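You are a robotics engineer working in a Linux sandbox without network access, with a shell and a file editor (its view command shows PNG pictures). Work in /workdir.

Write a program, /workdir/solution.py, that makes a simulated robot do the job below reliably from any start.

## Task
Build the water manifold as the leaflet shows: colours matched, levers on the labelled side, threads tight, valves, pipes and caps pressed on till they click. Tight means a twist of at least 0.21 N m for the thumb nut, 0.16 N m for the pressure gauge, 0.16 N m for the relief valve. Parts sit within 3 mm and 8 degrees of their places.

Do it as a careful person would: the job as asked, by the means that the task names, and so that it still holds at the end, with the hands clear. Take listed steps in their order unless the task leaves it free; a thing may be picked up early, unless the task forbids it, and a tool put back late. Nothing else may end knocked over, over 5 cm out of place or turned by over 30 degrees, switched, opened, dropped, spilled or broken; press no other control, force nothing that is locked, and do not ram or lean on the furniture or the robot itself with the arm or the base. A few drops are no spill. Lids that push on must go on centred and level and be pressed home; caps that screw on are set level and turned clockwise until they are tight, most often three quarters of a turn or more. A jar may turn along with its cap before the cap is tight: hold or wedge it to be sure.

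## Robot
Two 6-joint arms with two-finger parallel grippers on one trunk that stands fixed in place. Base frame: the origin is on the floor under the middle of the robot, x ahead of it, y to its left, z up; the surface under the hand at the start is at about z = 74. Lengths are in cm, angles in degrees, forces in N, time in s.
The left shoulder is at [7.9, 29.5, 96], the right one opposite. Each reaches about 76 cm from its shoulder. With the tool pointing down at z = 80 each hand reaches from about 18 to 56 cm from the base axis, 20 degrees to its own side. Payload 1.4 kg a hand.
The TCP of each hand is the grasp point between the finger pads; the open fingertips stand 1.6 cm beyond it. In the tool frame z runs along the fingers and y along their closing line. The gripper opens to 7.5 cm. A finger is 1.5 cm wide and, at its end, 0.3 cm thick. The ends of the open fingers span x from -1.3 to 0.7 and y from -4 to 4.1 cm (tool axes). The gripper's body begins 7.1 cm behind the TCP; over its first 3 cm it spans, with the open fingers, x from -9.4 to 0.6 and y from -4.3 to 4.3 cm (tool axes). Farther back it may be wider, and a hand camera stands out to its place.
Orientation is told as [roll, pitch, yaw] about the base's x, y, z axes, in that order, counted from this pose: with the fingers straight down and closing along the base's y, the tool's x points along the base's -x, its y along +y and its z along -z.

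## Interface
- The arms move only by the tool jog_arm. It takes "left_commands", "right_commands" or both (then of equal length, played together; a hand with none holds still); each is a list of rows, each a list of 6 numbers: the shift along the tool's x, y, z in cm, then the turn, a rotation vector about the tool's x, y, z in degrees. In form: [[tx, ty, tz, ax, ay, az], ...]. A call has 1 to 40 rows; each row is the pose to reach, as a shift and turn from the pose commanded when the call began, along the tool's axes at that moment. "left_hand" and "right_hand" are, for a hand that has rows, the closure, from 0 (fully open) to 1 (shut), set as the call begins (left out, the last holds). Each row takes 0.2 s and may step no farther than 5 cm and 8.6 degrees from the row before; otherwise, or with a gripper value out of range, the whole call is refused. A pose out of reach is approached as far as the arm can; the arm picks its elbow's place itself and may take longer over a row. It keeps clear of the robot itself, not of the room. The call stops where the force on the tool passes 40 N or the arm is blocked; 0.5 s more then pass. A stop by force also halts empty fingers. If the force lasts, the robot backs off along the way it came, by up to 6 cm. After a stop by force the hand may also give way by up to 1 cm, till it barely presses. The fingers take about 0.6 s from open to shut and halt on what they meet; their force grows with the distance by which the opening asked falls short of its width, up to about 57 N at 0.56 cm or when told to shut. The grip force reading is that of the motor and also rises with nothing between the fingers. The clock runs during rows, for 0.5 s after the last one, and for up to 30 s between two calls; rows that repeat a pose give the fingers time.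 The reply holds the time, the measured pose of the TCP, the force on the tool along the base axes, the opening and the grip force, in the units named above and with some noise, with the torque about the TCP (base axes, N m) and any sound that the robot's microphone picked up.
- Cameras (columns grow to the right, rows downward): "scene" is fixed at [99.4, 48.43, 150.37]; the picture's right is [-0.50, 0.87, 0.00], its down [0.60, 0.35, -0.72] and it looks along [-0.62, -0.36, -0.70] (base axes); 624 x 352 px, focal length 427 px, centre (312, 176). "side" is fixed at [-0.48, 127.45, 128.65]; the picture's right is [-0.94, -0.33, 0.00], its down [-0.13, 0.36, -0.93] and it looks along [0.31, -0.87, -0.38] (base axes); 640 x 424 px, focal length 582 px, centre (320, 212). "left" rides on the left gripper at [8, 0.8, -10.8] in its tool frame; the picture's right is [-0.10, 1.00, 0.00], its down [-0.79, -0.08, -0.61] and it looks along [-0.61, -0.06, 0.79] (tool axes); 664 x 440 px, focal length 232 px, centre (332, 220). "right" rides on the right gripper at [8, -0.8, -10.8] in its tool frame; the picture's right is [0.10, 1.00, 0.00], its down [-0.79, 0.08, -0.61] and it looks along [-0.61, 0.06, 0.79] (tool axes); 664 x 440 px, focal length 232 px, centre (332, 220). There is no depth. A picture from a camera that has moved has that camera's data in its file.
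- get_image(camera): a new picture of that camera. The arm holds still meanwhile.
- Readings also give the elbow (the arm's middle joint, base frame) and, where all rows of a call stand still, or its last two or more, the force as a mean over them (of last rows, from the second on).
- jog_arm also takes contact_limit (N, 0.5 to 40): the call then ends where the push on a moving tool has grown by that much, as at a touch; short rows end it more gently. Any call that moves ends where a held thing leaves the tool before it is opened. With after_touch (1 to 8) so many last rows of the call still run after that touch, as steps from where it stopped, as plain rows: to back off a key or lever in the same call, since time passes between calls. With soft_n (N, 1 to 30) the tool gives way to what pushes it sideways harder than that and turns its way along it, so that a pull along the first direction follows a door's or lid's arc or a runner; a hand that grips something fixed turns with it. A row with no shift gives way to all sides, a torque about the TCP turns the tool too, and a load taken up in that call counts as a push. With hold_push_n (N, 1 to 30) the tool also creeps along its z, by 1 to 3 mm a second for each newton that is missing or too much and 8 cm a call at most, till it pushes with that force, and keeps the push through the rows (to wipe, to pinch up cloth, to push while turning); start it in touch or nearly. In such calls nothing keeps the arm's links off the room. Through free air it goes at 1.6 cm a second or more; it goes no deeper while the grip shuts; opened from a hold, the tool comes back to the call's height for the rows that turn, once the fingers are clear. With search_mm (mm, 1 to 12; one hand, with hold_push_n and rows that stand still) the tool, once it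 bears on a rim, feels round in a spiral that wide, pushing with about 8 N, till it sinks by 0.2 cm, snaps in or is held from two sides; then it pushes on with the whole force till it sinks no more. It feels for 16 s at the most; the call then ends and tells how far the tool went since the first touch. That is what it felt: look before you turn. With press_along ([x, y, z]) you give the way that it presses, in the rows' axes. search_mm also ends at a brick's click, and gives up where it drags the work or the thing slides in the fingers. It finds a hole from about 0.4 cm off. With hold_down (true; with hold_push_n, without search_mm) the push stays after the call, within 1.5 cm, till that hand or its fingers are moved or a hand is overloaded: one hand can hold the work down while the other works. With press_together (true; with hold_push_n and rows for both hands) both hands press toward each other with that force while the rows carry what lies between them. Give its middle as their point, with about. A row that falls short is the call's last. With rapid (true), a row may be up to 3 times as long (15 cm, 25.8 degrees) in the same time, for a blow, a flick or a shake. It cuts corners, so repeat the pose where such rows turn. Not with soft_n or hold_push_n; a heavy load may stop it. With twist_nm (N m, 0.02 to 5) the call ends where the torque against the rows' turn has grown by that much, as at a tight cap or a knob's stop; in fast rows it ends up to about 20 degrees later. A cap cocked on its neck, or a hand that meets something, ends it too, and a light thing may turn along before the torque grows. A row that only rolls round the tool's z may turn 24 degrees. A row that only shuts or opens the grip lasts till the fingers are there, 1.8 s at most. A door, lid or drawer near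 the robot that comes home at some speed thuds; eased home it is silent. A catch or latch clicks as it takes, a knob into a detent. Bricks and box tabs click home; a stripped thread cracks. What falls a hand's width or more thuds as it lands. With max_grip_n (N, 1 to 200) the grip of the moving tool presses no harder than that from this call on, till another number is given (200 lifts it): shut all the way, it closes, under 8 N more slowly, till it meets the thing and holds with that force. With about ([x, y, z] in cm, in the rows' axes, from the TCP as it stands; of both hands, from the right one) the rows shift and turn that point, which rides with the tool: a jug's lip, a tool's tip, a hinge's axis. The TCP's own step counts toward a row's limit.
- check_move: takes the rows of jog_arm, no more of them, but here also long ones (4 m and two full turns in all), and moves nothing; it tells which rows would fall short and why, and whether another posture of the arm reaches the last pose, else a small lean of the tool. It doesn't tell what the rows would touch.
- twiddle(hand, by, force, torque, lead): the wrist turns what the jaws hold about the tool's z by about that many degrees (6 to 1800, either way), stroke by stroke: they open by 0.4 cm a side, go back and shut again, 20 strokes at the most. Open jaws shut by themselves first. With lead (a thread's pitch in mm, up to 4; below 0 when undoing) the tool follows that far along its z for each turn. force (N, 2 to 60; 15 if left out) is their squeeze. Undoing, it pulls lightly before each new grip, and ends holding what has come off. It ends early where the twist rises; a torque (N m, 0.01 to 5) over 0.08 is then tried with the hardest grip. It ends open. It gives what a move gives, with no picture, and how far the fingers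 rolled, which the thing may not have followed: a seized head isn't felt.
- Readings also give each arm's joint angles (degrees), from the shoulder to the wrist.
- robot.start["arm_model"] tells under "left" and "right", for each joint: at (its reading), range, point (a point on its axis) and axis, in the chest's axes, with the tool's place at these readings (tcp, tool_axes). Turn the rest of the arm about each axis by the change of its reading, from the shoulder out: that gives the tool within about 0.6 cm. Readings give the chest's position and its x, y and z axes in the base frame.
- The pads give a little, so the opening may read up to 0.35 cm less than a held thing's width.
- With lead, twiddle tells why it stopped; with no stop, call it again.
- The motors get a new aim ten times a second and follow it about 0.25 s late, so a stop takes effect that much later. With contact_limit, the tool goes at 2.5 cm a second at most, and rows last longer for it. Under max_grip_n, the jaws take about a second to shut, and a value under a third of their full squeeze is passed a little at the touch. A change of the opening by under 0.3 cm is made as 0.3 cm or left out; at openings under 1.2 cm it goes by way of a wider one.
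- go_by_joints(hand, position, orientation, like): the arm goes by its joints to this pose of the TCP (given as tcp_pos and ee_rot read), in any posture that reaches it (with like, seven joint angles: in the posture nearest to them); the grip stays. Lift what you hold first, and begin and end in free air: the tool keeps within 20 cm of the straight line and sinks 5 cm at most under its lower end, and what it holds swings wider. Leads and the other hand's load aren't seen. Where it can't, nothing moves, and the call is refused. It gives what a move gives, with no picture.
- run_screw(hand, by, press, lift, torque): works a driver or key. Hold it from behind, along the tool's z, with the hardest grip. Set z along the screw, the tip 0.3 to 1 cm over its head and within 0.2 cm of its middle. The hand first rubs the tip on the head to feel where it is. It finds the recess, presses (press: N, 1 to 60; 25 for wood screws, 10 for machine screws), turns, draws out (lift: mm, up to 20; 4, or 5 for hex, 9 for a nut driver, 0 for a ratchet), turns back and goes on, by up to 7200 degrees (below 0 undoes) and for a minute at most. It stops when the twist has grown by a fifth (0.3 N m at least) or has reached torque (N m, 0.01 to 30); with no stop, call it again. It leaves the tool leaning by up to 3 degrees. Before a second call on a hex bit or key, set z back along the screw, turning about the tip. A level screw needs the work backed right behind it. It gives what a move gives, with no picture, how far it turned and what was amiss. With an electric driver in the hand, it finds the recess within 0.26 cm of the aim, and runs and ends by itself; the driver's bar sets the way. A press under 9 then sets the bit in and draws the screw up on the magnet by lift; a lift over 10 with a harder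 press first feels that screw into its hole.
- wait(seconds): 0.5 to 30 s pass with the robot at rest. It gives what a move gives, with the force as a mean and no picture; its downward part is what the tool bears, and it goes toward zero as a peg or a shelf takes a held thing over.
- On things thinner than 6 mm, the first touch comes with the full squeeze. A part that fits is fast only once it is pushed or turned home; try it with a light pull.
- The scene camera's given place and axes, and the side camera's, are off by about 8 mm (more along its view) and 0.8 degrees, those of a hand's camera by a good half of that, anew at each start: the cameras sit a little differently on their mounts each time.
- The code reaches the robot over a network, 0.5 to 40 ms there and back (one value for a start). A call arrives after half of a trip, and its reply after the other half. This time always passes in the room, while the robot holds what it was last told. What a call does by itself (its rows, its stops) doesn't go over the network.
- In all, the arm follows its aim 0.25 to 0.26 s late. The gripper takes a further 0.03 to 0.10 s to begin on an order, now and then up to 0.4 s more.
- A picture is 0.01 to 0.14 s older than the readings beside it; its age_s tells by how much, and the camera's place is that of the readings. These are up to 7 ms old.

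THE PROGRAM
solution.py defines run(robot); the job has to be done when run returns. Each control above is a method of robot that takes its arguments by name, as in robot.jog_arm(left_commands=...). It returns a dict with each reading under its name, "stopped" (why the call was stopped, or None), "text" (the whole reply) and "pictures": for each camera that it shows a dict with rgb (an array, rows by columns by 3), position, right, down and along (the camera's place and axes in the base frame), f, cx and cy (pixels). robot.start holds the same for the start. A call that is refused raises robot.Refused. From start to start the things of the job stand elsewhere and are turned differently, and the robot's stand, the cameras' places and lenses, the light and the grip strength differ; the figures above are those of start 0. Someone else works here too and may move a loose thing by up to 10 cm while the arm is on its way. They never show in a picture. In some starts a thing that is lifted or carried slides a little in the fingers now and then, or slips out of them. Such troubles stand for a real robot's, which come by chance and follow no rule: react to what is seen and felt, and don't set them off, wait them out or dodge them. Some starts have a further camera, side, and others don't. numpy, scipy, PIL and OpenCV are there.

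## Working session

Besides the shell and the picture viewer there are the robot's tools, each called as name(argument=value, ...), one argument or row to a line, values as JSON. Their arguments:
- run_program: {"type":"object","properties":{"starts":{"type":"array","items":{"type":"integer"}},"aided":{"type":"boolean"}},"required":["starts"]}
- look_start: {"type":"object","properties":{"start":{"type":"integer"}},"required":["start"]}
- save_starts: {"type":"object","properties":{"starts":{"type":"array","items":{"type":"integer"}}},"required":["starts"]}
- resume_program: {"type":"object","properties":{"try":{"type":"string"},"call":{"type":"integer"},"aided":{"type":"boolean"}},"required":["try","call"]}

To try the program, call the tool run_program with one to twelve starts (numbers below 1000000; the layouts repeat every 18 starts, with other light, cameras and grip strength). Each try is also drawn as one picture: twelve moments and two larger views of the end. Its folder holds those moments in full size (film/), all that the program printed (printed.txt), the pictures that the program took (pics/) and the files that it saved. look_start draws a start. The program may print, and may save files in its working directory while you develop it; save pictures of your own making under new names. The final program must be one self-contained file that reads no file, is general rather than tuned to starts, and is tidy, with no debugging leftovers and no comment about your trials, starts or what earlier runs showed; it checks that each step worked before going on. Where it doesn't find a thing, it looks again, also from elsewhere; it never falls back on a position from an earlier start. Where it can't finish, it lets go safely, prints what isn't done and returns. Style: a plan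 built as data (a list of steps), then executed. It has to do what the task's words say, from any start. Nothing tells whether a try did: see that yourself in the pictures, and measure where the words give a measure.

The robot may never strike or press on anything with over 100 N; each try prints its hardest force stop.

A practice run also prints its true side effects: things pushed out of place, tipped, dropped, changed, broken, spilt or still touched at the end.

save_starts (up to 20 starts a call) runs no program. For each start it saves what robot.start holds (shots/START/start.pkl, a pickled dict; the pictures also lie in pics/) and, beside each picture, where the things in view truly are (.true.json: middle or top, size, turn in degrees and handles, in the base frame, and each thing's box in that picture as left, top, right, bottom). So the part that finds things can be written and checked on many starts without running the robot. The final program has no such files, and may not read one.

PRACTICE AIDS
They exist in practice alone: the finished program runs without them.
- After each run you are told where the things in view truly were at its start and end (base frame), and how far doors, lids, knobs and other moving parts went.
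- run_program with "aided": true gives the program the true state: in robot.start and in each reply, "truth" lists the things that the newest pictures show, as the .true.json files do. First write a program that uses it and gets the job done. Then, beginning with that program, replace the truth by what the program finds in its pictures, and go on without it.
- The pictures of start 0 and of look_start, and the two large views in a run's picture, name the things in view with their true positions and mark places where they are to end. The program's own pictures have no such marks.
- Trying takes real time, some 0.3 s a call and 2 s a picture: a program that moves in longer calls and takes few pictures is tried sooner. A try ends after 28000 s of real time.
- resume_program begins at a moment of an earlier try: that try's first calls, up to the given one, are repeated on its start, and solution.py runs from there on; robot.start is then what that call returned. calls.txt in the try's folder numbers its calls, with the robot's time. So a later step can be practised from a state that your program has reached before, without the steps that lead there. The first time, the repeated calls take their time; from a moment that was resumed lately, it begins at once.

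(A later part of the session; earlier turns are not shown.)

```bash
cd /workdir && cat src/85_joints.py src/70_plan.py
```

```text
# ---------------------------------------------------------------- making parts fast

@dataclass
class Loose:
    """A part that slides down over a stud and lies there.

    Its foot meets its mate at the rise above its seat, and it has found its way once it is lower by the entry.
    It then sinks till it stands proud of its seat by no more than a certain height.
    """
    rise: float
    entry: float
    spins, felt, hop, proud = 0, False, (0.6,), np.inf

    def strain(self, arm, tools, point):
        """What it costs the arm to make the part fast from each of these poses."""
        return np.zeros(tools.shape[:-2])

    def fasten(self, arm, descent, fresh):
        """Gives whether the part is fast. One that is fresh on its mate may be left for a better grasp."""
        descent.sink(1.1)
        return descent.height < 0.4


@dataclass
class Threaded(Loose):
    """A part that is screwed down, stroke by stroke, till it takes a twist in N m. The pace is the turn of a row."""
    pitch: float
    turns: float
    twist: float
    pace: float
    spins, felt = 3, True

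    def strain(self, arm, tools, point):
        return 4.5 * np.clip((leaning(tools) - 22 * DEG) / (20 * DEG), 0, 1)

    def fasten(self, arm, descent, fresh):
        if fresh and leaning(arm.tool) > 45 * DEG:
            return False
        screw, stops = Screw(arm, self, descent.height), 0
        if not fresh:
            screw.regrip()
            if screw.tighten():
                return True
        while screw.turned < 2 * math.pi * (self.turns + 3) and stops < 8:
            stopped_at = screw.stroke()
            screw.regrip()
            if stopped_at is not None:
                if screw.tighten():
                    return True
                stops += 1
                screw.last = max(stopped_at - 6 * DEG, screw.first + 35 * DEG)
                screw.regrip()
        return False


class Screw:
    """Turns the held part clockwise about its own upright axis, however the hand leans."""

    def __init__(self, arm, thread, height):
        self.arm, self.thread, self.height = arm, thread, max(height, 0.0)
        self.axis = arm.load[:3, 3]
        self.home = pose(self.axis, about(Z, heading(arm.load))) @ inverse(arm.hold)
        self.turned, self.angle, self.trim, self.frictions = 0.0, 0.0, 0.0, [0.08]
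        _, self.first, self.last, self.opening = max(self.strokes(margin) for margin in (0.85, 0.65, 0.5))
        arm.line(self.home)
        log('  screw from', round(self.first / DEG), 'to', round(self.last / DEG), 'opening', round(self.opening, 2), 'height', round(self.height, 2))

    def strokes(self, margin):
        """The worth, the ends and the opening of the longest stroke with the fingers so far from the part."""
        arm, angles = self.arm, np.arange(-50, 101, 5) * DEG
        obstacles, opening = arm.scene.obstacles(arm.held), arm.width + 2 * margin
        joints = arm.solve(shifted(self.tool(angles), -self.height * Z))
        free = np.array([arm.chain.margin(each) > 2 * DEG and obstacles.gap(arm.balls_at(each, opening), 0.4) > 0.3
                         and arm.own_gap(each, opening) > 0.1 for each in joints])
        runs, middle = ndimage.label(free)[0], abs(angles - 20 * DEG).argmin()
        if not free[middle]:
            return -margin, 5 * DEG, 40 * DEG, opening
        first, last = angles[runs == runs[middle]][[0, -1]]
        return (last - first) * margin ** 0.3, min(first, last - 35 * DEG), last, opening

    def tool(self, angle):
        sunk = min(self.thread.pitch * self.turned / (2 * math.pi), self.height)
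        return shifted(swing(about(Z, -angle), self.axis) @ self.home, -sunk * Z)

    def turn_to(self, angle, pace=8 * DEG, width=None, **options):
        """Turns the hand; where the fingers are to move, it waits for them first."""
        arm = self.arm
        angles = np.linspace(self.angle, angle, int(abs(angle - self.angle) / pace) + 2)
        joints = arm.solve(shifted(self.tool(angles), self.trim * Z))
        if not np.isfinite(joints).all():
            raise Trouble(f"the {arm.side} arm cannot turn the {arm.held.kind.name}")
        poses = list(arm.chain.forward(joints)[0])
        reply = arm.play(poses[1:] if width is None else [arm.command, *poses], width, **options)
        self.angle = -twist_between(self.home, arm.tool)[2] if reply["stopped"] else angle
        if arm.emptied:
            raise Trouble(f"the fingers lost the {arm.held.kind.name}")
        return reply

    def stroke(self):
        """Shuts the fingers and turns. Gives the angle at which a twist has stopped that, if one has."""
        start = self.angle
        reply = self.turn_to(self.last, self.thread.pace, 0.0, twist_nm=self.thread.twist + 0.09)
        self.turned += max(self.angle - start, 0)
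        log('    stroke', round(self.turned / DEG), tw(self.tool(self.angle), self.arm.tool), self.arm.moment, self.arm.width, force(self.arm), reply["stopped"] and round(self.angle / DEG), truth(self.arm))
        if reply["stopped"]:
            return self.angle
        self.frictions.append(min(abs(self.arm.moment[2]), 0.2))
        return None

    def regrip(self):
        """Opens the fingers and turns them back to where the strokes begin; that is sooner once they meet something."""
        if self.turn_to(self.first, width=self.opening, twist_nm=0.4 + max(self.arm.moment[2], 0))["stopped"]:
            log('    regrip stopped', round(self.angle / DEG), self.arm.moment)
            self.first = np.clip(self.angle + 8 * DEG, self.first, self.last - 35 * DEG)
            self.turn_to(self.first, width=self.opening)
        self.trim = np.clip(self.trim + 0.6 * (self.tool(self.first) - self.arm.tool)[2, 3], -0.6, 0.6)

    def tighten(self):
        """Shuts the fingers and turns on in small steps. Gives whether it is the part itself that bears the twist."""
        twists, friction = [0.0, 0.0], np.median(self.frictions)
        self.turn_to(self.first, width=0.0)
        while self.angle < self.first + 25 * DEG and min(twists[-2:]) < self.thread.twist + 0.15:
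            self.turn_to(self.angle + (1.5 if twists[-1] > 0.1 else 2.5) * DEG)
            twists.append(self.arm.moment[2] - friction)
        self.turned += self.angle - self.first
        log('    tighten', np.array(twists[2:]), 'friction', friction, tw(self.tool(self.angle), self.arm.tool), truth(self.arm))
        return min(twists[-2:]) > self.thread.twist + 0.07


@dataclass
class Snapped(Loose):
    """A part that is pressed on till it clicks. It is lifted clear between the places that it feels at."""
    felt, hop = True, (1.5, 1.5)

    def strain(self, arm, tools, point):
        most = arm.chain.most_push(arm.solve(tools), apply(inverse(arm.calibration.foot), point))
        return 4.5 * np.clip((40 - most) / 20, 0, 1) ** 1.5

    def fasten(self, arm, descent, fresh):
        part, press, push = arm.held, Press(arm, descent), 3.0
        log('  most push', round(press.most))
        if fresh and press.most < 18:
            return part.clicked
        while not part.clicked and push < press.most:
            push = min(push + 2.5, press.most)
            if press.bear(push)["stopped"]:
                return part.clicked
        for push in (min(push + 2, press.most), 0.6 * push, 0.25 * push, 0):
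            if press.bear(push)["stopped"]:
                break
        return part.clicked


@dataclass
class Socketed(Snapped):
    """A long part that is pressed into a socket. It would tip in fingers that lean much."""
    proud = 0.6

    def strain(self, arm, tools, point):
        return super().strain(arm, tools, point) + 12 * np.clip((leaning(tools) - 30 * DEG) / (12 * DEG), 0, 1)


class Press:
    """Pushes the held part straight down. The soft joints are each set ahead by what their share of the push needs."""

    def __init__(self, arm, descent):
        self.arm, self.descent, self.trim, self.bend = arm, descent, np.zeros(3), np.zeros(6)
        self.upright = pose(arm.load[:3, 3], about(Z, heading(arm.load)))
        self.point = apply(inverse(arm.calibration.foot), arm.load[:3, 3])
        self.most = min(arm.chain.most_push(arm.joints, self.point), 42.0)

    @property
    def actual(self):
        """The part's pose, allowing for the bend that the motors do not tell."""
        return self.arm.tool_at(self.arm.joints - self.bend) @ self.arm.hold

    def bear(self, push):
        arm, actual = self.arm, self.actual
        self.upright[2, 3] = actual[2, 3]
        self.trim = 0.85 * self.trim + np.clip(0.5 * twist_between(actual, self.upright)[:3], -DEG, DEG)
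        torques = push * arm.chain.levers(arm.joints, self.point)
        self.bend = 0.62 * arm.calibration.give * torques
        joints = arm.reach(nudged(self.upright, np.r_[self.trim, 0, 0, 0]) @ inverse(arm.hold))
        joints = joints + self.descent.sag + self.bend + torques / Chain.STIFFNESS
        reply = arm.play(arm.path(arm.chain.forward(joints)[0], 2.0))
        log('    press', round(push), tw(self.descent.seat, self.actual), 'trim', self.trim / DEG, force(arm), arm.moment, reply["stopped"], heard(reply), truth(arm))
        if arm.emptied:
            raise Trouble(f"the fingers lost the {arm.held.kind.name}")
        return reply
# ---------------------------------------------------------------- choosing arms, grasps and stops on the way

TIP_CORNERS = np.array([(0.65, 0, FINGERTIP), (-0.72, 0, FINGERTIP)])
LOWEST = hand_balls(4.0)[ConvexHull(hand_balls(4.0)[:, :3]).vertices]


@dataclass(eq=False)
class Grasp:
    """A pose of the tool in a part's axes, with the opening on the part and the one that clears it."""
    frame: np.ndarray
    width: float
    span: float
    cost: float


@functools.cache
def grasps_of(kind):
    """The grasps in which nothing but the finger pads touches the part."""
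    found, skin = [], np.vstack([solid.skin(0.25) for solid in kind.solids])
    skin = skin if kind.keyed else np.vstack([skin, apply(SPINS[2], skin)])
    for grip in kind.grips:
        leans = [0] if grip.endwise else [lean for lean in range(-175, 181, 5)
                                          if grip.leans[0] <= abs(lean) <= grip.leans[1]]
        for spin, lean, roll in itertools.product(grip.turns, leans, (90, -90) if grip.endwise else [0]):
            frame = tool_pose((0, 0, grip.height), spin * DEG, lean * DEG, roll * DEG)
            sideways = frame[:3, 1] * np.sign(frame[0, 1]) * grip.offset
            frame = shifted(frame, sideways - frame[:3, 2] * (FINGERTIP - grip.depth) - frame[:3, 0] * PAD_MIDDLE)
            if abs(lean) > 40:
                inward = unit(frame[:3, 2] * [1, 1, 0])
                frame = shifted(frame, -inward * max((apply(frame, TIP_CORNERS) @ inward).max() - grip.depth - 0.1, 0))
            points = apply(inverse(frame), skin)
            points[:, 1] = abs(points[:, 1])
            beyond = points[points[:, 1] > grip.width / 2 + grip.bulge] - Y * grip.width / 2
            if all((solid.distance(beyond + shift * X) > 0).all() for solid in FINGER_ROOM for shift in (-0.2, 0.2)):
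                found.append(Grasp(frame, grip.width, grip.width if kind is BAR else 2 * points[:, 1].max(), grip.cost))
    return found


def stances(kind, frame):
    """All poses in which a part looks the same as in this one."""
    return frame[..., None, :, :] @ (SPINS[:1] if kind.keyed else SPINS)


def reach_costs(arm, tools, rises):
    """About what it costs the arm to stand at these heights over each pose; infinite where it cannot."""
    costs = np.full(tools.shape[:-2], np.inf, np.float32)
    likely = (abs(tools[..., 2, 1]) < 0.2) & (tools[..., 2, 2] < 0.2)
    lowest = (tools[likely][:, 2, :3] @ LOWEST[:, :3].T - LOWEST[:, 3]).min(-1) + tools[likely][:, 2, 3]
    likely[likely] = lowest > TABLE + 0.1
    if likely.any():
        tools = tools[likely]
        usual = arm.solve(arm.calibration.foot @ tool_pose((42, 12 * arm.sign, 79), pitch=-15 * DEG))
        links = inverse(arm.calibration.arm_error(usual)) @ tools @ inverse(arm.link_to_tool)
        joints = np.array([arm.chain.backward(shifted(links, rise * Z)) for rise in rises])
        margin = arm.chain.margin(joints).min(0)
        costs[likely] = np.where(margin > 3.5 * DEG, 2 * np.exp(-margin / (5 * DEG))
                                 + leaning(tools) ** 2 + 6 * abs(tools[:, 2, 1])
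                                 + 0.08 * np.nan_to_num(joints[0, :, 5]) ** 2, np.inf)
    return costs


def room(arm, tool, width, obstacles, rise):
    """The hand's least gap on its way up from a pose; below zero if it touches there or cannot reach."""
    up = arm.scene.way_up(tool)
    joints = arm.solve(shifted(tool, [0 * up, rise / 2 * up, rise * up]))
    if arm.chain.margin(joints).min() < 3 * DEG:
        return -1.0
    spheres = arm.balls_at(joints[0], width)
    if obstacles.gap(spheres, 0.1) < 0.08 or arm.own_gap(joints, width) < 0.1:
        return -1.0
    return obstacles.gap(np.vstack([spheres + [*height * up, 0] for height in np.arange(0.7, rise + 0.7, 0.8)]), 1.0)


@dataclass
class Carry:
    """One carry of a part, or a mere shove with open fingers. The poses are the part's, turned as the grasp needs it."""
    arm: Arm
    grasp: Grasp
    start: np.ndarray
    end: np.ndarray
    final: bool = False
    shove: bool = False


class HemmedIn(Trouble):
    """No hand finds room round a loose part."""


def free_spots(arms, scene, part):
    """A few places on the bare table at which a part may be set down: before the plate, and near each arm."""
    spots = apply(scene.plate, np.c_[tuple(combinations(np.arange(-20, 10, 1.5), np.arange(-54, 55, 1.5), [0]))])
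    spots[:, 2] = scene.floor(spots)
    obstacles, radius = scene.obstacles(part), part.kind.reach + 1.2
    ring = turned(about(Z, np.arange(16) * math.pi / 8), X * radius)
    around = np.vstack([balls(np.vstack([ring, ring * 0.65, ring * 0.3]) + 0.7 * Z, 0.3), [[0, 0, radius + 2, radius]]])
    wishes = [apply(scene.plate, (x, y, 0)) for x, y in [(-11, 0), (-11, 9), (-11, -9), (-16, 0)]]
    wishes += [apply(arm.calibration.foot, (x, y * arm.sign, TABLE)) for arm in arms for x, y in [(30, 8), (38, 30)]]
    chosen = []
    for wish in wishes:
        for spot in spots[np.argsort(np.linalg.norm(spots - wish, axis=1))[:150]]:
            if all(size(spot - other) > 3.5 for other in chosen) and obstacles.gap(around + [*spot, 0], 0.4) > 0.3:
                chosen.append(spot)
                break
    return chosen


def free_stops(arms, scene, part):
    """Poses in which a part may be set down on its way.

    The table leaves the hand too little room for a quarter turn, so a squat part may be left to tip the last bit itself.
    """
    kind, obstacles = part.kind, scene.obstacles(part)
    if kind is BAR:
        frames = [scene.plate @ pose(-back * X) for back in (7.5, 10, 13, 16)]
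        return [frame for frame in frames if obstacles.gap(placed(frame, balls(kind.skin + 0.5 * Z, 0))) > 0.4]
    rests = kind.rests + [kind.resting(tilt) for tilt in (10, 100) if kind.squat and part.frame[2, 2] < 0.5]
    frames = [pose(rotation=about(Z, yaw * DEG)) @ rest for rest in rests
              for yaw in (range(0, 360, 20) if kind.keyed or abs(rest[2, 2]) < 0.99 else [0])]
    return [shifted(frame, spot) for spot in free_spots(arms, scene, part) for frame in frames]


def unsteady(kind, frames):
    """Whether a part that is let go in these poses may tip or roll."""
    return kind.squat & (abs(frames[..., 2, 2]) < 0.99) | (kind in PIPES.values()) & (frames[..., 2, 2] > 0.9)


def plan_stop(arms, scene, arm):
    """Where the arm can set down the part that it holds, as it holds it."""
    part, obstacles = arm.held, scene.obstacles(arm.held)
    poses = stances(part.kind, np.array(free_stops(arms, scene, part))).reshape(-1, 4, 4)
    tools = poses @ inverse(arm.hold)
    costs = reach_costs(arm, tools, [0, 5]) + 2.0 * unsteady(part.kind, poses)
    for k in np.argsort(costs)[:min(np.isfinite(costs).sum(), 200)]:
        if room(arm, tools[k], min(arm.width + 1, OPEN), obstacles, 5.0) > 0.2:
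            return poses[k]
    raise Trouble(f"the {arm.side} arm finds no place to set the {part.kind.name} down")


def plan_shove(arms, scene, part):
    """How to push a part that is hemmed in out into the open, with the fingertips over the trays' rim."""
    kind, obstacles, starts = part.kind, scene.obstacles(part), stances(part.kind, part.frame)
    core = balls(apply(part.frame, Z * np.linspace(0.5, kind.height - 0.5, 6)[:, None]), 0.4)
    options = [(cost + grasp.cost, arm, grasp, start) for arm in arms for grasp in grasps_of(kind)
               for cost, start in zip(reach_costs(arm, starts @ grasp.frame, [0, 5]), starts) if cost < np.inf]
    for (_, arm, grasp, start), far in itertools.product(sorted(options, key=lambda option: option[0]), (3.5, -3.5)):
        tool, width = start @ grasp.frame, min(grasp.span + 0.8, OPEN)
        push = far * unit(tool[:3, 1] * [1, 1, 0])
        raised = shifted(tool, Z * max(TABLE + TRAY_RIM + 0.25 - apply(tool, TIP_CORNERS)[:, 2].min(), 0))
        if (all(obstacles.gap(core + [*share * push, 0]) > 0 for share in (0.2, 0.4, 0.7, 1))
                and all(room(arm, shifted(raised, share * push), width, obstacles, 4.0) > 0.1 for share in (0, 0.5, 1))):
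            return Carry(arm, Grasp(inverse(start) @ raised, grasp.width, grasp.span, 0.0), start, shifted(start, push),
                         shove=True)
    raise HemmedIn(f"no hand can get at the {kind.name}")


def plan_carry(arms, scene, part, goal, joint, shunned):
    """The first carry on the cheapest way that brings a part to its goal, by way of stops on the table if need be.

    At the goal the hand needs the room and the strength that the joint asks. The shunned poses of the tool, each with
    its arm and with 0 for the start or 1 for the goal, are those that have failed; poses like them cost more.
    """
    kind, obstacles, rise, stroke = part.kind, scene.obstacles(part), joint.rise + 1.5, joint.spins
    grasps = grasps_of(kind)
    frames, extra = np.array([grasp.frame for grasp in grasps]), np.float32([grasp.cost for grasp in grasps])

    def priced(poses, rises):
        tools = stances(kind, np.array(poses))[:, None] @ frames[:, None]
        return np.stack([reach_costs(arm, tools, rises) + extra[:, None] / 2 for arm in arms], 1)

    poses = [part.frame, goal]
    costs = np.vstack([priced([part.frame], [0, 5]), priced([goal], [0, 3 if part.mounted else rise])])
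    costs[1] = np.mean([np.roll(costs[1], -k, -1) for k in range(stroke + 1)], 0) * 2
    costs[1] += [np.nan_to_num(joint.strain(arm, stances(kind, goal) @ frames[:, None], goal[:3, 3])) for arm in arms]
    for arm, node, tool in shunned:
        alike = np.einsum("...ij,ij", (stances(kind, poses[node]) @ frames[:, None])[..., :3, :3], tool[:3, :3]) > 2.8
        costs[node] += 0.8 * alike * (node == 0)
        costs[node, arms.index(arm)] += 0.8 * alike
    checked = set()

    def holds(node, side, grasp):
        """Puts the hand's room into a grasp's cost at a place. Gives whether the cost stays as it was."""
        entry = (node, side, grasp, costs[node, side, grasp].argmin())
        if entry in checked:
            return True
        checked.add(entry)
        tools = stances(kind, poses[node])[(entry[3] + np.arange(stroke + 1 if node == 1 else 1)) % 24] @ frames[grasp]
        width, gap = min(grasps[grasp].span + (0.5 if node == 1 else 0.8), OPEN), 1.0
        for tool, height in zip(tools, [rise if node == 1 else 5.0] + [0.5] * stroke):
            gap = min(gap, room(arms[side], tool, width, obstacles, height)) if gap > 0 else gap
        costs[entry] += np.inf if gap < 0.08 else (1 - gap) ** 2 + 6 * math.exp(-gap / 0.2) * (gap < 1)
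        return gap >= 1

    for hops, limit in [(1, np.inf)] if part.mounted else [(1, 5.0), (5, np.inf)]:
        if hops > 1:
            poses += free_stops(arms, scene, part)
            costs = np.vstack([costs, *[priced([stop], [2.5]) + np.float32(2 * unsteady(kind, stop)) for stop in poses[2:]]])
        least = costs.min(-1).reshape(len(poses), -1)
        for _ in range(4000):
            total, way = cheapest_way(least, hops)
            if not total < limit:
                break
            entries = [(node, *divmod(link, len(grasps))) for a, link, b in way for node in (a, b)]
            if all([holds(*entry) for entry in entries]):
                (_, side, grasp), (node, _, _) = entries[:2]
                start, end = (stances(kind, poses[k])[costs[k, side, grasp].argmin()] for k in (0, node))
                return Carry(arms[side], grasps[grasp], start, end, node == 1)
            for node, side, grasp in entries:
                least[node, side * len(grasps) + grasp] = costs[node, side, grasp].min()
        log_plan(costs, hops, len(checked))
    if not part.mounted and np.isfinite(costs[1]).any():
        return plan_shove(arms, scene, part)
    raise Trouble(f"no arm can bring the {kind.name} to its place")


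def cheapest_way(costs, hops):
    """The cheapest chain of (place, grasp, place) from place 0 to place 1, given each grasp's cost at each place."""
    reached, trail, best = np.r_[0.0, np.full(len(costs) - 1, np.inf)], [], (np.inf, [])
    while len(trail) < hops and reached.min() < best[0]:
        taken = reached[:, None] + costs
        put = taken.min(0) + costs
        trail.append((taken.argmin(0), put.argmin(1)))
        reached = put.min(1)
        if reached[1] < best[0]:
            way, node = [], 1
            for sources, links in trail[::-1]:
                way.insert(0, (sources[links[node]], links[node], node))
                node = way[0][0]
            best = (reached[1], way)
        reached[:2] = np.inf
        reached += 3.0
    return best
```

```bash
cd /workdir && cat src/35_detect.py src/45_scene.py; sed -n 1,177p src/25_parts.py
```

```text
# ---------------------------------------------------------------- finding parts

SPINS = pose(rotation=about(Z, -15 * DEG * np.arange(24)))


def lattice(step, count):
    """Level shifts on a square grid, the shortest first."""
    shifts = np.c_[tuple(combinations(*[step * np.arange(-count, count + 1)] * 2, [0]))]
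    return shifts[np.argsort(dot(shifts, shifts))]


def likeness(shot, kind, frame, mask, shifts=np.zeros((1, 3))):
    """How much a picture looks like a part at a pose, for each of some shifts of it.

    Gives the agreement (1 at best), the share of the part that is in view, and its area in square cm.
    """
    centre = apply(frame, kind.middle) + shifts.mean(0)
    points, colours, count, area = kind.face(unit(centre - shot.origin) @ frame[:3, :3])
    local = ((apply(frame, points) - shot.origin) @ shot.camera[:3, :3]).astype(np.float32)
    local = local + (shifts @ shot.camera[:3, :3]).astype(np.float32)[:, None]
    columns, rows = shot.cells(shot.centre + shot.focal * local[..., :2] / np.maximum(local[..., 2:], 0.5))
    shown = mask[rows, columns]
    odds = shot.palette.table[colours, shot.shades[rows, columns]] * shown / np.float32(255)
    seen, spill = shown[:, :count].sum(1) / max(count, 1), odds[:, count:].sum(1) / (shown[:, count:].sum(1) + 1)
    return 2 * odds[:, :count].sum(1) / max(count, 1) - seen * (1 + spill * (0.6 + spill)), seen, area


def best_shots(shots, point, count=3):
    """The few pictures that show a place best."""
    near = point + np.array([[0, 0, 0], [2, 0, 0], [-2, 0, 0], [0, 2, 0], [0, -2, 0], [0, 0, 2]])
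    seen = [shot for shot in shots if shot.shows(near).sum() >= 4]
    return sorted(seen, key=lambda shot: size(point - shot.origin) ** 2 / max(shot.origin[2] - point[2], 1)
                  + 5 * (~shot.shows(near)).sum())[:count]


def postures(kind, tumbled):
    """The ways in which a part may rest, each with its middle over the origin. Squat parts stand unless tumbled."""
    count = 90 if kind is BAR else 16
    for rest in kind.rests[:1] if kind.squat and not tumbled else kind.rests:
        level = abs(rest[2, 2]) > 0.99
        for yaw in np.arange(1 if level and not kind.keyed else count) * 2 * math.pi / count:
            yield pose(rotation=about(Z, yaw)) @ rest


def polish(shot, kind, frame, mask):
    """Slides and turns a part on its floor till the picture fits best."""
    level = abs(frame[2, 2]) > 0.99 and not kind.keyed
    for step in (0.25, 0.12):
        shifts = lattice(step, 2)
        turns = [0] if level else step / kind.reach * np.array([0, -1, 1, -2, 2])
        frames = [swing(about(Z, yaw), apply(frame, kind.middle)) @ frame for yaw in turns]
        scores = np.array([likeness(shot, kind, each, mask, shifts)[0] for each in frames])
        best, shift = np.unravel_index(scores.argmax(), scores.shape)
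        frame = shifted(frames[best], shifts[shift])
    return frame


def turn_lever(shot, kind, frame, mask):
    """Turns a valve about its axis till its lever is where the picture shows it. Other parts stay as they are."""
    if kind not in VALVES.values():
        return frame
    turns = np.arange(-60, 61, 5) * DEG
    frames = frame @ pose(rotation=about(Z, turns))
    return frames[np.argmax([likeness(shot, kind, each, mask)[0][0] for each in frames] - 0.15 * abs(turns))]


class Sighting:
    """A part as it may be seen in some pictures. Each picture's pose is a little off, so each has its own frame."""

    def __init__(self, kind, frame, shot, shots, masks):
        self.kind, self.frames = kind, {shot: polish(shot, kind, frame, masks[shot])}
        frame, shifts = self.frames[shot], lattice(0.25, 4)
        for other in best_shots(shots, apply(frame, kind.middle)):
            if other is not shot:
                scores = likeness(other, kind, frame, masks[other], shifts)[0] - 0.15 * dot(shifts, shifts)
                self.frames[other] = shifted(frame, shifts[scores.argmax()])
        self.part, self.edges = Part(kind, frame), None
        self.weigh(masks)

    def weigh(self, masks):
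        agreement, seen, area = np.array([np.hstack(likeness(shot, self.kind, frame, masks[shot]))
                                          for shot, frame in self.frames.items()]).T
        self.share = agreement.sum() / max(seen.sum(), 0.8, 0.5 * len(seen))
        self.worth = max(self.share, 0) * area.mean() * (1 if self.edges is None else 0.2 + 0.8 * self.edges)
        self.worth *= 1 if self.part.frame[2, 2] > 0.9 else 0.9
        if self.kind.squat:
            centres = np.array([apply(frame, self.kind.middle)[:2] for frame in self.frames.values()])
            distance = np.mean([size(shot.origin - self.part.centre) for shot in self.frames])
            self.worth /= 1 + centres.var(0).sum() / (0.025 * distance) ** 2

    def trace(self, masks, others):
        """Fits the part to its edges in each picture and notes how many of them are where they should be."""
        fits = {shot: refine([shot], self.kind.solids, frame, rest_spread(self.kind, frame, up=0.2), others, (3, 1.5))
                for shot, frame in self.frames.items()}
        self.edges = sum(fit.hits for fit in fits.values()) / (1 + sum(fit.total for fit in fits.values()))
        self.frames = {shot: fit.frame for shot, fit in fits.items()}
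        self.part.frame = self.frames[best_shots(self.frames, self.part.centre)[0] if len(fits) > 1 else next(iter(fits))]
        self.weigh(masks)


def proposals(shots, kind, places, masks, tumbled):
    """Likely sightings of a part with its middle over some of these places."""
    found, frames = [], list(postures(kind, tumbled))
    tiles = np.unique(np.floor(places[:, :2] / 6), axis=0, return_inverse=True)[1].ravel()
    for tile in np.unique(tiles):
        shifts = places[tiles == tile]
        for shot in best_shots(shots, shifts.mean(0) + Z, 2):
            scores = np.array([likeness(shot, kind, frame, masks[shot], shifts)[0] for frame in frames])
            for _ in range(4):
                best, shift = np.unravel_index(scores.argmax(), scores.shape)
                if scores[best, shift] < 0.1:
                    break
                found.append(Sighting(kind, shifted(frames[best], shifts[shift]), shot, shots, masks))
                alike = np.array([frame[:3, 2] @ frames[best][:3, 2] > 0.5 and (frame[:3, 0] @ frames[best][:3, 0] > 0.3
                                                                               or not kind.keyed) for frame in frames])
                scores[np.ix_(alike, np.linalg.norm(shifts - shifts[shift], axis=1) < 1.8)] = -1
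    return found


def hints(shots, masks, colour, places):
    """Which places of a level grid have this colour somewhere above them."""
    best = 0
    for height in (1.0, 2.2, 3.6):
        points = places + Z * height
        shown = np.array([shot.shows(points, masks[shot]) & (np.linalg.norm(points - shot.origin, axis=-1) < 45)
                          for shot in shots])
        odds = np.array([shot.odds_at(colour, shot.project(points)) for shot in shots])
        best = np.maximum(best, (odds * shown).sum(0) / np.maximum(shown.sum(0), 1))
    return best > 0.35


def overlap(first, second):
    """Whether two parts' solids run deep into each other."""
    if size(first.centre - second.centre) > first.kind.reach + second.kind.reach:
        return False
    for a, b in ((first, second), (second, first)):
        points = apply(inverse(b.frame) @ a.frame, np.vstack([a.kind.skin, a.kind.middle]))
        if min(solid.distance(points).min() for solid in b.kind.solids) < -0.55:
            return True
    return False


def find_parts(shots, scene, wanted, area, tumbled):
    """Looks for parts that are not yet known, in the area that some places span. Wanted counts them by kind."""
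    cell, known = 0.45, scene.parts
    places = np.stack(np.meshgrid(*(np.arange(area[:, k].min() - 1, area[:, k].max() + 1, cell) for k in (0, 1)), [0],
                                  indexing="ij"), -1)[:, :, 0]
    places[..., 2] = scene.floor(places)
    others = [part.body for part in known] + scene.leaflet + [scene.beam]
    masks = {shot: shot.open * (1 - shot.cover(others)) for shot in shots}
    colours = {kind: {solid.colour for solid in kind.solids} - {SHINY} for kind in wanted}
    apart = {colour: cell * ndimage.distance_transform_edt(~hints(shots, masks, colour, places))
             for colour in set().union(*colours.values())}
    candidates = []
    for kind in wanted:
        distances = np.sort([apart[colour] for colour in colours[kind]], axis=0)
        near = (distances[0] < 0.5) & (distances[:2].max(0) < kind.reach - 0.3)
        if kind is BAR:
            near = (apart[BRIGHT] < 0.4) & (apart[COPPER] < 5)
        candidates += proposals(shots, kind, places[near], masks, tumbled)
    found = []
    while candidates := [each for each in candidates if each.share > 0.25]:
        best = max(candidates, key=lambda each: each.worth)
        part = best.part
        if sum(each.kind is part.kind for each in found) >= wanted[part.kind] or any(
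                overlap(part, other) for other in [*known, *found]):
            candidates.remove(best)
            continue
        if best.edges is None:
            best.trace(masks, [each.body for each in [*known, *found]])
            continue
        candidates.remove(best)
        log('  found', part.kind.name, part.centre, part.frame[2, 2].round(2), round(best.share, 2), round(best.edges, 2))
        for shot in shots:
            masks[shot] = masks[shot] * (1 - shot.cover([(part.kind.solids, best.frames.get(shot, part.frame))]))
        for each in candidates:
            if size(each.part.centre - part.centre) < each.kind.reach + part.kind.reach + 4:
                each.weigh(masks)
        part.unsure = tumbled and part.kind.squat
        found.append(part)
    return found


def clear_view(shot, scene, part):
    """The pixels of a picture in which nothing can stand before a part."""
    nearer = [other.body for other in scene.parts
              if size(other.centre - shot.origin) < size(part.centre - shot.origin) - 1]
    return shot.open * (1 - shot.cover(nearer + [scene.beam] * int(shot.origin[0] < part.centre[0])))


def track(shots, scene, part, slack=1.2, edges=0.6):
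    """Corrects a resting part's pose by close pictures. Gives whether it is there, or None if it is out of view.

    Where its colours do not show, as in the fingers' shade, this share of its edges has to.
    """
    kind, others = part.kind, [scene.beam, *scene.bodies(part)]
    mask, shifts = clear_view(shots[-1], scene, part), lattice(slack / 5, 5)
    agreement, seen, _ = likeness(shots[-1], kind, part.frame, mask, shifts)
    if seen[0] < 0.5:
        return None
    found = polish(shots[-1], kind, shifted(part.frame, shifts[(agreement - 0.1 * dot(shifts, shifts)).argmax()]), mask)
    for frame in (found, part.frame):
        fit = refine(shots, kind.solids, frame, rest_spread(kind, frame, up=0.3), others, (5, 3, 2, 1.5))
        agreement, seen, _ = likeness(shots[-1], kind, fit.frame, mask)
        log('  track', kind.name, (agreement[0] / max(seen[0], 0.5)).round(2), round(fit.share, 2), fit.hits, tw(part.frame, fit.frame)) if size(part.centre - shots[-1].origin) < 23 and slack != 1.0 else 0
        if fit.share > (0.35 if agreement[0] > 0.2 * seen[0] else edges):
            part.frame = fit.frame
            return True
    return False


def second_thought(shot, scene, part):
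    """Gives a part another colour or turns it round if a close picture fits that better. Tells if it did."""
    kind, frame = part.kind, part.frame
    if kind.squat:
        return False
    family = next((list(kinds.values()) for kinds in (VALVES, PIPES) if kind in kinds.values()), [kind])
    if abs(frame[2, 2]) < 0.5:
        frames = [frame, frame @ swing(about(X, math.pi), kind.middle) if kind.keyed
                  else swing(about(Z, math.pi), part.centre) @ frame]
    else:
        frames = frame @ SPINS if kind.keyed else [frame]
    mask = clear_view(shot, scene, part)
    rivals = [(other, each if kind.keyed else polish(shot, other, each, mask)) for other in family for each in frames]
    scores = np.array([likeness(shot, other, each, mask)[0][0] + likeness(shot, LEVERS.get(other, other), each, mask)[0][0]
                       for other, each in rivals]) / 2
    log('  rivals', scores.reshape(len(family), -1).max(1), scores.reshape(len(family), -1)[family.index(kind)][:4]) if len(scores) > 1 else 0
    if scores.max() < max(scores[family.index(kind) * len(frames)] + 0.1, 0.3):
        return False
    part.kind, part.frame = rivals[scores.argmax()]
    return True


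def rest_spread(kind, frame, across=0.4, up=0.12):
    """How far a resting part may be from a rough pose."""
    upright = abs(frame[2, 2]) > 0.99
    spin = 2 if kind is BAR else 12
    spread = spreads(0.3, 0.01 if upright and not kind.keyed else spin, across, up)
    return carried(spread, apply(frame, kind.middle), frame[:3, 3])


# ---------------------------------------------------------------- what stands on the table

@dataclass(eq=False)
class Part:
    kind: Kind
    frame: np.ndarray
    mounted: bool = False
    clicked: bool = False
    unsure: bool = False

    @property
    def centre(self):
        return apply(self.frame, self.kind.middle)

    @property
    def body(self):
        return self.kind.solids, self.frame


class Obstacles:
    """A floor and some (solids, pose) pairs, ready for tests of clearance."""

    def __init__(self, bodies, floor=TABLE):
        self.planes, self.boxes, self.floor = [], [], floor
        for solids, frame in bodies:
            for solid in solids:
                corners = apply(frame, solid.corners)
                self.planes.append(solid.planes @ inverse(frame))
                self.boxes.append([corners.min(0), corners.max(0)])
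        self.boxes = np.array(self.boxes).reshape(-1, 2, 3)

    def gap(self, spheres, enough=1.5):
        """The least distance from some balls to any obstacle, up to what is enough."""
        centres, radii = spheres[:, :3], spheres[:, 3]
        least = min(enough, (centres[:, 2] - radii).min() - self.floor)
        low, high = centres - (radii + enough)[:, None], centres + (radii + enough)[:, None]
        for k in np.flatnonzero((self.boxes[:, 0] < high.max(0)).all(1) & (self.boxes[:, 1] > low.min(0)).all(1)):
            near = np.flatnonzero(low[:, 2] < self.boxes[k, 1, 2])
            near = near[(low[near] < self.boxes[k, 1]).all(1) & (high[near] > self.boxes[k, 0]).all(1)]
            if len(near):
                planes = self.planes[k]
                least = min(least, ((centres[near] @ planes[:, :3].T + planes[:, 3]).max(1) - radii[near]).min())
        return least


OWN_BODY = Obstacles([(KEPT_OUT, np.eye(4))], floor=0.0)


def placed(frames, spheres):
    """Balls given in a frame's axes, for one frame or for many."""
    frames = frames.reshape(-1, 4, 4)
    centres = spheres[:, :3] @ frames[:, :3, :3].swapaxes(1, 2) + frames[:, None, :3, 3]
    return np.c_[centres.reshape(-1, 3), np.tile(spheres[:, 3], len(frames))]


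class Scene:
    """All that is known to stand on the table."""

    def __init__(self):
        self.plate, self.trunk, self.leaflet, self.trays, self.parts = None, np.eye(4), [], {}, []
        self.surveyed, self.leaflet_seen = False, False

    @property
    def beam(self):
        """The robot's body as it may hide things from a camera."""
        return TRUNK, shifted(self.trunk, (0.8, 0, 0.4))

    def way_up(self, tool):
        """The way, 1 cm high, on which the fingers leave a pose and come to it. It slants near the robot's beam."""
        out = self.trunk[:3, 0] - tool[:3, 1] * (tool[:3, 1] @ self.trunk[:3, 0])
        return Z + out * [0.6, 0.6, 0] * (apply(inverse(self.trunk), tool[:3, 3])[0] < BEAM_FRONT + 3.5)

    def missing(self):
        """How many parts of each kind are not known to be anywhere."""
        counts = {kind: count - sum(part.kind is kind for part in self.parts) for kind, count in STOCK.items()}
        return {kind: count for kind, count in counts.items() if count > 0}

    def forget(self, part):
        self.parts = [other for other in self.parts if other is not part]

    def ground(self, part):
        """Raises a loose part that was measured too low, so that it rests on its floor."""
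        lowest = apply(part.frame, part.kind.corners)[:, 2].min()
        part.frame = shifted(part.frame, Z * max(self.floor(part.centre[None])[0] - lowest, 0))

    def move_plate(self, frame):
        for part in self.parts:
            if part.mounted:
                part.frame = frame @ inverse(self.plate) @ part.frame
        self.plate = frame

    def fixtures(self):
        found = [] if self.plate is None else [(PLATE + STUDS, self.plate)]
        return found + self.leaflet + [(TRAY + PEGS[side], frame) for side, frame in self.trays.items()]

    def bodies(self, *skip):
        return [part.body for part in self.parts if part not in skip]

    def obstacles(self, *skip, wary=False):
        """What may be in the way. A wary move also keeps over all that could stand unseen on the table."""
        unseen = [(UNSEEN, np.eye(4))] if wary or not self.surveyed else []
        return Obstacles([(TRUNK, self.trunk), *unseen, *self.fixtures(), *self.bodies(*skip)])

    def floor(self, places):
        """The height of what a loose thing would stand on."""
        height = np.full(places.shape[:-1], TABLE)
        stands = [(self.plate, PLATE_WIDTH, PLATE_LENGTH, PLATE_TOP),
                  *[(frame, TRAY_LENGTH, TRAY_WIDTH, TRAY_FLOOR) for frame in self.trays.values()]]
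        for frame, length, width, top in stands:
            local = (places[..., :2] - frame[:2, 3]) @ frame[:2, :2]
            height[(abs(local) < [length / 2, width / 2]).all(-1)] = TABLE + top
        return height


# ---------------------------------------------------------------- the things of the job and the hand

@dataclass
class Grip:
    """A place at which the fingers may take a part: their tips pass it by the depth.

    Turns are directions of the closing line in degrees, and the offset moves the place along it.
    Leans are the least and the greatest angle, in degrees, by which the fingers may point away from the part's foot.
    An endwise grip closes along the part's axis; its turns are the directions from which the fingers come.
    What stands out beside the place by no more than the bulge may come between the fingers.
    """
    height: float
    width: float
    depth: float
    turns: tuple = (0,)
    offset: float = 0.0
    cost: float = 0.0
    leans: tuple = (0, 140)
    endwise: bool = False
    bulge: float = 0.06


@dataclass(eq=False)
class Kind:
    """A sort of part. Its z axis points up once it is fitted, and its origin is the middle of its foot."""
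    name: str
    solids: list
    grips: list = ()
    rests: list = ()
    keyed: bool = False

    def __post_init__(self):
        self.corners = np.vstack([solid.corners for solid in self.solids])
        self.height = self.corners[:, 2].max()
        self.middle, self.squat = Z * self.height / 2, self.height < 4.5
        self.reach = np.linalg.norm(self.corners - self.middle, axis=1).max()
        self.skin = np.vstack([solid.skin(max(0.6, self.reach / 20)) for solid in self.solids])
        self.rests = [self.resting(*angles) for angles in [(0, 0), *self.rests]]
        self.faces = {}

    def resting(self, tilt, spin=0):
        """The pose in which the part, tilted by so many degrees, touches the floor with its middle over the origin."""
        rotation = about(Y, tilt * DEG) @ about(Z, spin * DEG)
        return pose(-turned(rotation, self.middle) * [1, 1, 0] - Z * (self.corners @ rotation[2]).min(), rotation)

    def face(self, direction):
        """Points that stand for the part as seen along a direction, with their colours, and points just around it."""
        key = tuple(np.round(direction * 8).astype(int))
        if key not in self.faces:
            along = unit(np.array(key, float))
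            axes = np.linalg.svd(along[None])[2][1:]
            cell = min(math.sqrt(ConvexHull(self.skin @ axes.T).volume / 90), 0.6)
            ticks = cell * np.arange(-int(self.reach / cell) - 2, int(self.reach / cell) + 3)
            points = self.middle + np.c_[tuple(combinations(ticks, ticks))] @ axes
            eye = self.middle - 300 * along
            depth, colour = cast([(self.solids, np.eye(4))], eye, unit(points - eye))
            hit = np.isfinite(depth)
            apart, (rows, columns) = ndimage.distance_transform_edt(~hit.reshape(len(ticks), -1), return_indices=True)
            ring, nearest = (apart.ravel() > 1) & (apart.ravel() <= 2), (rows * len(ticks) + columns).ravel()
            points = eye + unit(points - eye) * depth[nearest, None]
            inner, ring = hit & (colour != SHINY), np.flatnonzero(ring & (colour[nearest] != SHINY))[::2]
            points[inner] -= 0.08 * unit((points[inner] - self.middle) @ axes.T @ axes)
            colours = np.r_[np.where(colour == BRASS, POLISHED, colour)[inner], colour[nearest[ring]]]
            self.faces[key] = np.vstack([points[inner], points[ring]]), colours, inner.sum(), inner.sum() * cell ** 2
        return self.faces[key]


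PLATE_LENGTH, PLATE_WIDTH, PLATE_TOP, STUD_TOP, STUD_SPAN = 33.5, 8.86, 0.8, 5.5, 15.21
TAB, BAR_TOP, PORT_TOP, STUB_TOP, STUB_SPAN = 0.42, 2.8, 4.3, 4.0, 11.28
PORTS = np.array([1.5, 0.5, -0.5, -1.5]) * 4.505
LABELLED = {"blue": BLUE, "red": RED, "white": WHITE, "green": GREEN}

PLATE = [box(GREY, (-PLATE_WIDTH / 2, PLATE_WIDTH / 2), (-PLATE_LENGTH / 2, PLATE_LENGTH / 2),
             (PLATE_TOP - 0.1, PLATE_TOP))]
STUDS = [lathe(SHINY, (0.78, PLATE_TOP), (0.78, STUD_TOP), sides=12, at=pose(Y * y)) for y in (STUD_SPAN, -STUD_SPAN)]
INLET = pose((0, 11.3, 1.3), about(Y, -90 * DEG))

BAR = Kind("manifold bar", [
    box(SHINY, (-1.24, 1.24), (-12.85, 12.85), (0, BAR_TOP - 0.05)),
    box(BRIGHT, (-1.25, 1.25), (-12.86, 12.86), (BAR_TOP - 0.05, BAR_TOP)),
    box(SHINY, (-1.24, 1.24), (-16.59, 16.59), (0, TAB - 0.03)),
    *[box(BRIGHT, (-1.25, 1.25), (12.86 * k, 16.6 * k), (TAB - 0.03, TAB)) for k in (1, -1)],
    lathe(BRASS, (2.15, 1.25), (2.15, 2.1), sides=6, phase=30 * DEG, at=INLET),
    lathe(BRASS, (1.72, 2.1), (1.72, 3.68), (1.52, 3.78), at=INLET),
    *[lathe(BRASS, (1.08, BAR_TOP), (1.08, STUB_TOP - 0.08), (0.92, STUB_TOP), at=pose(Y * y))
      for y in (STUB_SPAN, -STUB_SPAN)],
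    *[lathe(COPPER, (1.47, BAR_TOP), (1.47, PORT_TOP - 0.08), (1.31, PORT_TOP), at=pose(Y * y)) for y in PORTS]],
    [Grip(3.7, 5.97, 0.65, (0, 180), leans=(0, 30))], keyed=True)
SPACER = Kind("spacer sleeve", [lathe(BLACK, (2.17, 0), (2.17, 2.2))], [Grip(1.3, 2.17, 0.7)], [(90, 0)])
NUT = Kind("thumb nut", [lathe(BRASS, (2.76, 0.58), (2.76, 1.6), sides=12), lathe(BRASS, (1.6, 0), (1.6, 0.58))],
           [Grip(1.2, 2.72, 0.45, leans=(0, 125)), Grip(0.68, 2.72, 0.35, leans=(130, 180))],
           [(180, 0), (90, 0), (46, 0)])
GAUGE = Kind("pressure gauge", [
    lathe(BLACK, (4.25, 2.4), (4.55, 2.55), (4.55, 4.1), (4.35, 4.4), sides=32),
    lathe(BRIGHT, (4.07, 4.3), (4.07, 4.42), sides=32),
    lathe(BRASS, (2.08, 0), (2.08, 2.4), sides=6)],
    [Grip(3.4, 4.55, 0.9, leans=(0, 115)), Grip(2.95, 4.55, 0.6, leans=(120, 180))], [(180, 0), (90, 0), (63, 0)])
RELIEF = Kind("relief valve", [
    lathe(BRASS, (2.08, 0), (2.08, 1.5), sides=6),
    lathe(BRASS, (2.19, 1.5), (2.19, 3.8)),
    lathe(YELLOW, (2.75, 3.8), (2.75, 5.28), (2.16, 5.58))],
    [Grip(4.5, 2.75, 0.8), Grip(2.79, 5.58, 0.55, (0, 5, 10), cost=2.0, endwise=True)], [(83.6, 0)])
CAP = Kind("test cap", [lathe(BLACK, (2.66, 0), (2.66, 1.84), (2.0, 2.2))],
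           [Grip(1.1, 2.66, 0.65, leans=(0, 180))], [(90, 0), (180, 0)])
VALVES = {name: Kind(f"{name} lever valve", [
    lathe(BRASS, (2.34, 0), (2.34, 5.0)),
    box(colour, (-2.25, -1.65), (-0.57, 0.57), (1.39, 4.5))],
    [Grip(3.8, 2.34, 0.9, (0, 180)), Grip(3.6, 3.42, 0.8, (90, 270), -0.54, 0.3),
     Grip(3.6, 3.49, 0.7, (74, 106, 254, 286), -0.57, 0.6),
     Grip(2.5, 5.0, 0.55, range(4, 360, 10), cost=1.5, endwise=True)], [(90, 106), (90, -106)], keyed=True)
    for name, colour in LABELLED.items()}
PIPES = {name: Kind(f"{name} pipe", [
    lathe(colour, (1.55, 0), (1.55, 5.0)),
    lathe(BRASS, (2.26, 5.0), (2.26, 5.55), sides=6),
    lathe(BRASS, (1.8, 5.55), (1.8, 6.8), (1.6, 6.9))],
    [Grip(6.25, 1.8, 0.5, leans=(0, 110), bulge=0.25), Grip(3.2, 1.55, 0.45, cost=0.6),
     Grip(3.45, 6.9, 0.15, (0, 5, 10), cost=2.5, endwise=True)], [(88, 30)])
    for name, colour in LABELLED.items()}
LEVERS = {kind: Kind("lever", [Solid(kind.solids[0].corners, SHINY), kind.solids[1]]) for kind in VALVES.values()}
STOCK = {BAR: 1, SPACER: 2, NUT: 2, GAUGE: 1, RELIEF: 1, CAP: 4,
         **{kind: 1 for kind in [*VALVES.values(), *PIPES.values()]}}

TRAY_LENGTH, TRAY_WIDTH, TRAY_FLOOR, TRAY_RIM = 28.0, 25.0, 0.4, 1.25
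TRAY = [box(WOOD, (-14, 14), (-12.5, 12.5), (0, TRAY_FLOOR)),
        *[box(WOOD, (13.6 * k, 14 * k), (-12.5, 12.5), (0, TRAY_RIM)) for k in (1, -1)],
        *[box(WOOD, (-14, 14), (12.1 * k, 12.5 * k), (0, TRAY_RIM)) for k in (1, -1)]]
PEG_ROWS = {1: [(8.0, 2.83, 1.4, 1.7), (8.0, 8.5, 1.4, 1.7), (-0.9, 6.0, 0.85, 1.6), (-8.5, 6.0, 0.85, 1.6)],
            -1: [(8.5, 2.8, 1.15, 2.2), (8.5, 8.4, 1.15, 2.2), (-8.0, 5.1, 1.25, 1.3)]}
PEGS = {side: [lathe(WOOD, (width, 0), (width, height), sides=10, at=pose((x, y * k, 0)))
               for x, y, width, height in rows for k in (1, -1)] for side, rows in PEG_ROWS.items()}
BEAM_FRONT = 16.3
TRUNK = [box(BLACK, (-8, BEAM_FRONT), (-42.5, 42.5), (78, 85.9)), box(BLACK, (-8, 1), (-4, 4), (85, 150)),
         *[lathe(BLACK, (11, 85), (11, 102), sides=10, at=pose((6, y, 0))) for y in (30, -30)]]
# The room round its own body that the robot keeps the hands out of, as the motors tell their poses.
KEPT_OUT = [box(BLACK, (-8, BEAM_FRONT + 0.6), (-43.5, 43.5), (78, 86.5)),
            *[lathe(BLACK, (13, 85), (13, 104), sides=16, at=pose((6, y, 0))) for y in (30, -30)]]
LEAFLET_WIDTH, LEAFLET_HEIGHT, LEAFLET_SLOPE = 42.6, 27.0, 0.5
UNSEEN = [box(WOOD, (0, 90), (-80, 80), (TABLE, TABLE + 7))]

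OPEN, FINGERTIP, PAD_MIDDLE = 7.5, 1.62, -0.25


def finger(front, backs):
    """A finger's pieces from its tip on, given where its front edge is and where its back edge is at each cut."""
    cuts = list(zip((FINGERTIP, -1.12, -3.8, -5.2, -6.4), backs, (0.25, 0.75, 1.85, 2.5, 3.0), (0.25, 0.4, 0.8, 1.2, 1.5)))
    return [Solid([corner for z, back, front_y, back_y in pair
                   for corner in [(front, 0, z), (front, front_y, z), (back, 0, z), (back, back_y, z)]], BLACK)
            for pair in zip(cuts, cuts[1:])]


FINGER = finger(0.55, (-0.56, -2.98, -6.0, -9.4, -9.4))
FINGER_ROOM = finger(0.65, (-0.72, -4.0, -7.3, -9.4, -9.4))
PALM = [box(BLACK, (-9.4, 0.7), (-4.8, 4.8), (-9.0, -6.4))]
MIRROR = np.diag([1.0, -1.0, 1.0, 1.0])


def hand_bodies(width):
    """The fingers and the gripper's body in the tool's axes."""
    return [(FINGER, pose(Y * width / 2)), (FINGER, MIRROR @ pose(Y * width / 2)), (PALM, np.eye(4))]


def balls(points, radius):
    return np.c_[points, np.full(len(points), radius)]


FINGER_BALLS = np.vstack([balls(solid.skin(spacing), radius) for solid, spacing, radius
                          in zip(FINGER_ROOM, (0.45, 0.8, 1.2, 1.2), (0.0, 0.15, 0.3, 0.3))])
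BODY_BALLS = np.vstack([balls(PALM[0].skin(1.6), 0.5), balls([(-4.4, 0, z) for z in (-11, -14, -17)], 3.8),
                        balls([(x, 0, -11.7) for x in (0, 2, 4, 6)], 1.5), balls([(8.7, 0, -11.6)], 3.0)])


def hand_balls(width):
    """Balls that cover the hand, as rows of place and radius in the tool's axes."""
    finger = FINGER_BALLS + [0, width / 2, 0, 0]
    return np.vstack([finger, finger * [1, -1, 1, 1], BODY_BALLS])
```

```bash
cd /workdir && ls runs | grep 031 | head -20; ls runs/031_start78 | head -30; grep -n "TROUBLE\|carry\|checkpoint\|stale\|survey\|plan failed\|down \|!!" runs/031_start78/dbg.txt | sed -n 30,90p | cut -c1-200
```

```text
031_start73
031_start75
031_start77
031_start78
031_start79
031_start81
031_start82
031_start83
031_start84
031_start86
031_start87
031_start89
calls.txt
ck_120.pkl
ck_158.pkl
ck_207.pkl
ck_247.pkl
ck_363.pkl
ck_503.pkl
ck_575.pkl
ck_592.pkl
ck_594.pkl
ck_605.pkl
ck_616.pkl
ck_627.pkl
ck_641.pkl
ck_652.pkl
ck_663.pkl
ck_691.pkl
ck_702.pkl
ck_714.pkl
dbg.txt
film.png
log.pkl
printed.txt
solution.py
z_0124.png
z_0139.png
z_0158.png
z_0161.png
z_0185.png
z_0207.png
277:[592] TROUBLE relief valve no hand can get at the relief valve 
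278:[594] checkpoint == relief valve sim 1039.5
280:[605] survey 3 missing [] trays {1: array([ 0. , -5. , 32.5]), -1: array([  0.  ,  -6.  , -32.25])}
281:[605]   plan failed: start [0 0] goal [134 103] stops 152 checked 99
282:[605] TROUBLE relief valve no hand can get at the relief valve 
283:[605] checkpoint == relief valve sim 1048.3
285:[616] survey 3 missing [] trays {1: array([ 0. , -5. , 32.5]), -1: array([  0.  ,  -6.  , -32.25])}
286:[616]   plan failed: start [0 0] goal [134 103] stops 152 checked 99
287:[616] TROUBLE relief valve no hand can get at the relief valve 
288:[616] checkpoint == relief valve sim 1064.0
290:[627] survey 3 missing [] trays {1: array([ 0. , -5. , 32.5]), -1: array([  0.  ,  -6.  , -32.25])}
291:[627]   plan failed: start [0 0] goal [134 103] stops 152 checked 99
292:[627] TROUBLE relief valve no hand can get at the relief valve 
293:[627] checkpoint == relief valve sim 1078.3
295:[641] survey 4 missing [] trays {1: array([ 0. , -5. , 32.5]), -1: array([  0.  ,  -6.  , -32.25])}
296:[641]   plan failed: start [0 0] goal [134 103] stops 152 checked 99
297:[641] TROUBLE relief valve no hand can get at the relief valve 
298:[641] checkpoint == relief valve sim 1096.3
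300:[652] survey 3 missing [] trays {1: array([ 0. , -5. , 32.5]), -1: array([  0.  ,  -6.  , -32.25])}
301:[652]   plan failed: start [0 0] goal [134 103] stops 152 checked 99
302:[652] TROUBLE relief valve no hand can get at the relief valve 
303:[652] checkpoint == relief valve sim 1111.9
305:[663] survey 3 missing [] trays {1: array([ 0. , -5. , 32.5]), -1: array([  0.  ,  -6.  , -32.25])}
306:[663]   plan failed: start [0 0] goal [134 103] stops 152 checked 100
307:[663] TROUBLE relief valve no hand can get at the relief valve 
308:[663] checkpoint == relief valve sim 1127.3
310:[674] survey 3 missing [] trays {1: array([ 0. , -5. , 32.5]), -1: array([  0.  ,  -6.  , -32.25])}
311:[674]  carry relief valve [ 45.57 -24.6   75.8 ] 0.11 r w5.58 26>-8 stop[32. -3.]
317:[689]   down [-8.74  0.1   2.93 -0.33 -0.91 -4.97] open 6.38 F[ 4. -2.  1.]
318:[689] TROUBLE relief valve the fingers do not get down to the relief valve 
319:[691] checkpoint == relief valve sim 1161.5
320:[691]   plan failed: start [0 0] goal [134 103] stops 152 checked 99
321:[691] TROUBLE relief valve no hand can get at the relief valve 
322:[691] checkpoint == relief valve sim 1161.5
324:[702] survey 3 missing [] trays {1: array([ 0. , -5. , 32.5]), -1: array([  0.  ,  -6.  , -32.25])}
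325:[702]   plan failed: start [0 0] goal [134 103] stops 152 checked 99
326:[702] TROUBLE relief valve no hand can get at the relief valve 
327:[702] checkpoint == relief valve sim 1175.6
329:[713] survey 3 missing [] trays {1: array([ 0. , -5. , 32.5]), -1: array([  0.  ,  -6.  , -32.25])}
330:[713]   plan failed: start [0 0] goal [134 103] stops 152 checked 99
331:[713] TROUBLE relief valve no hand can get at the relief valve 
333:[714] checkpoint END real 1768 cpu 63 sim 1196.7 rss 213 done 6
```

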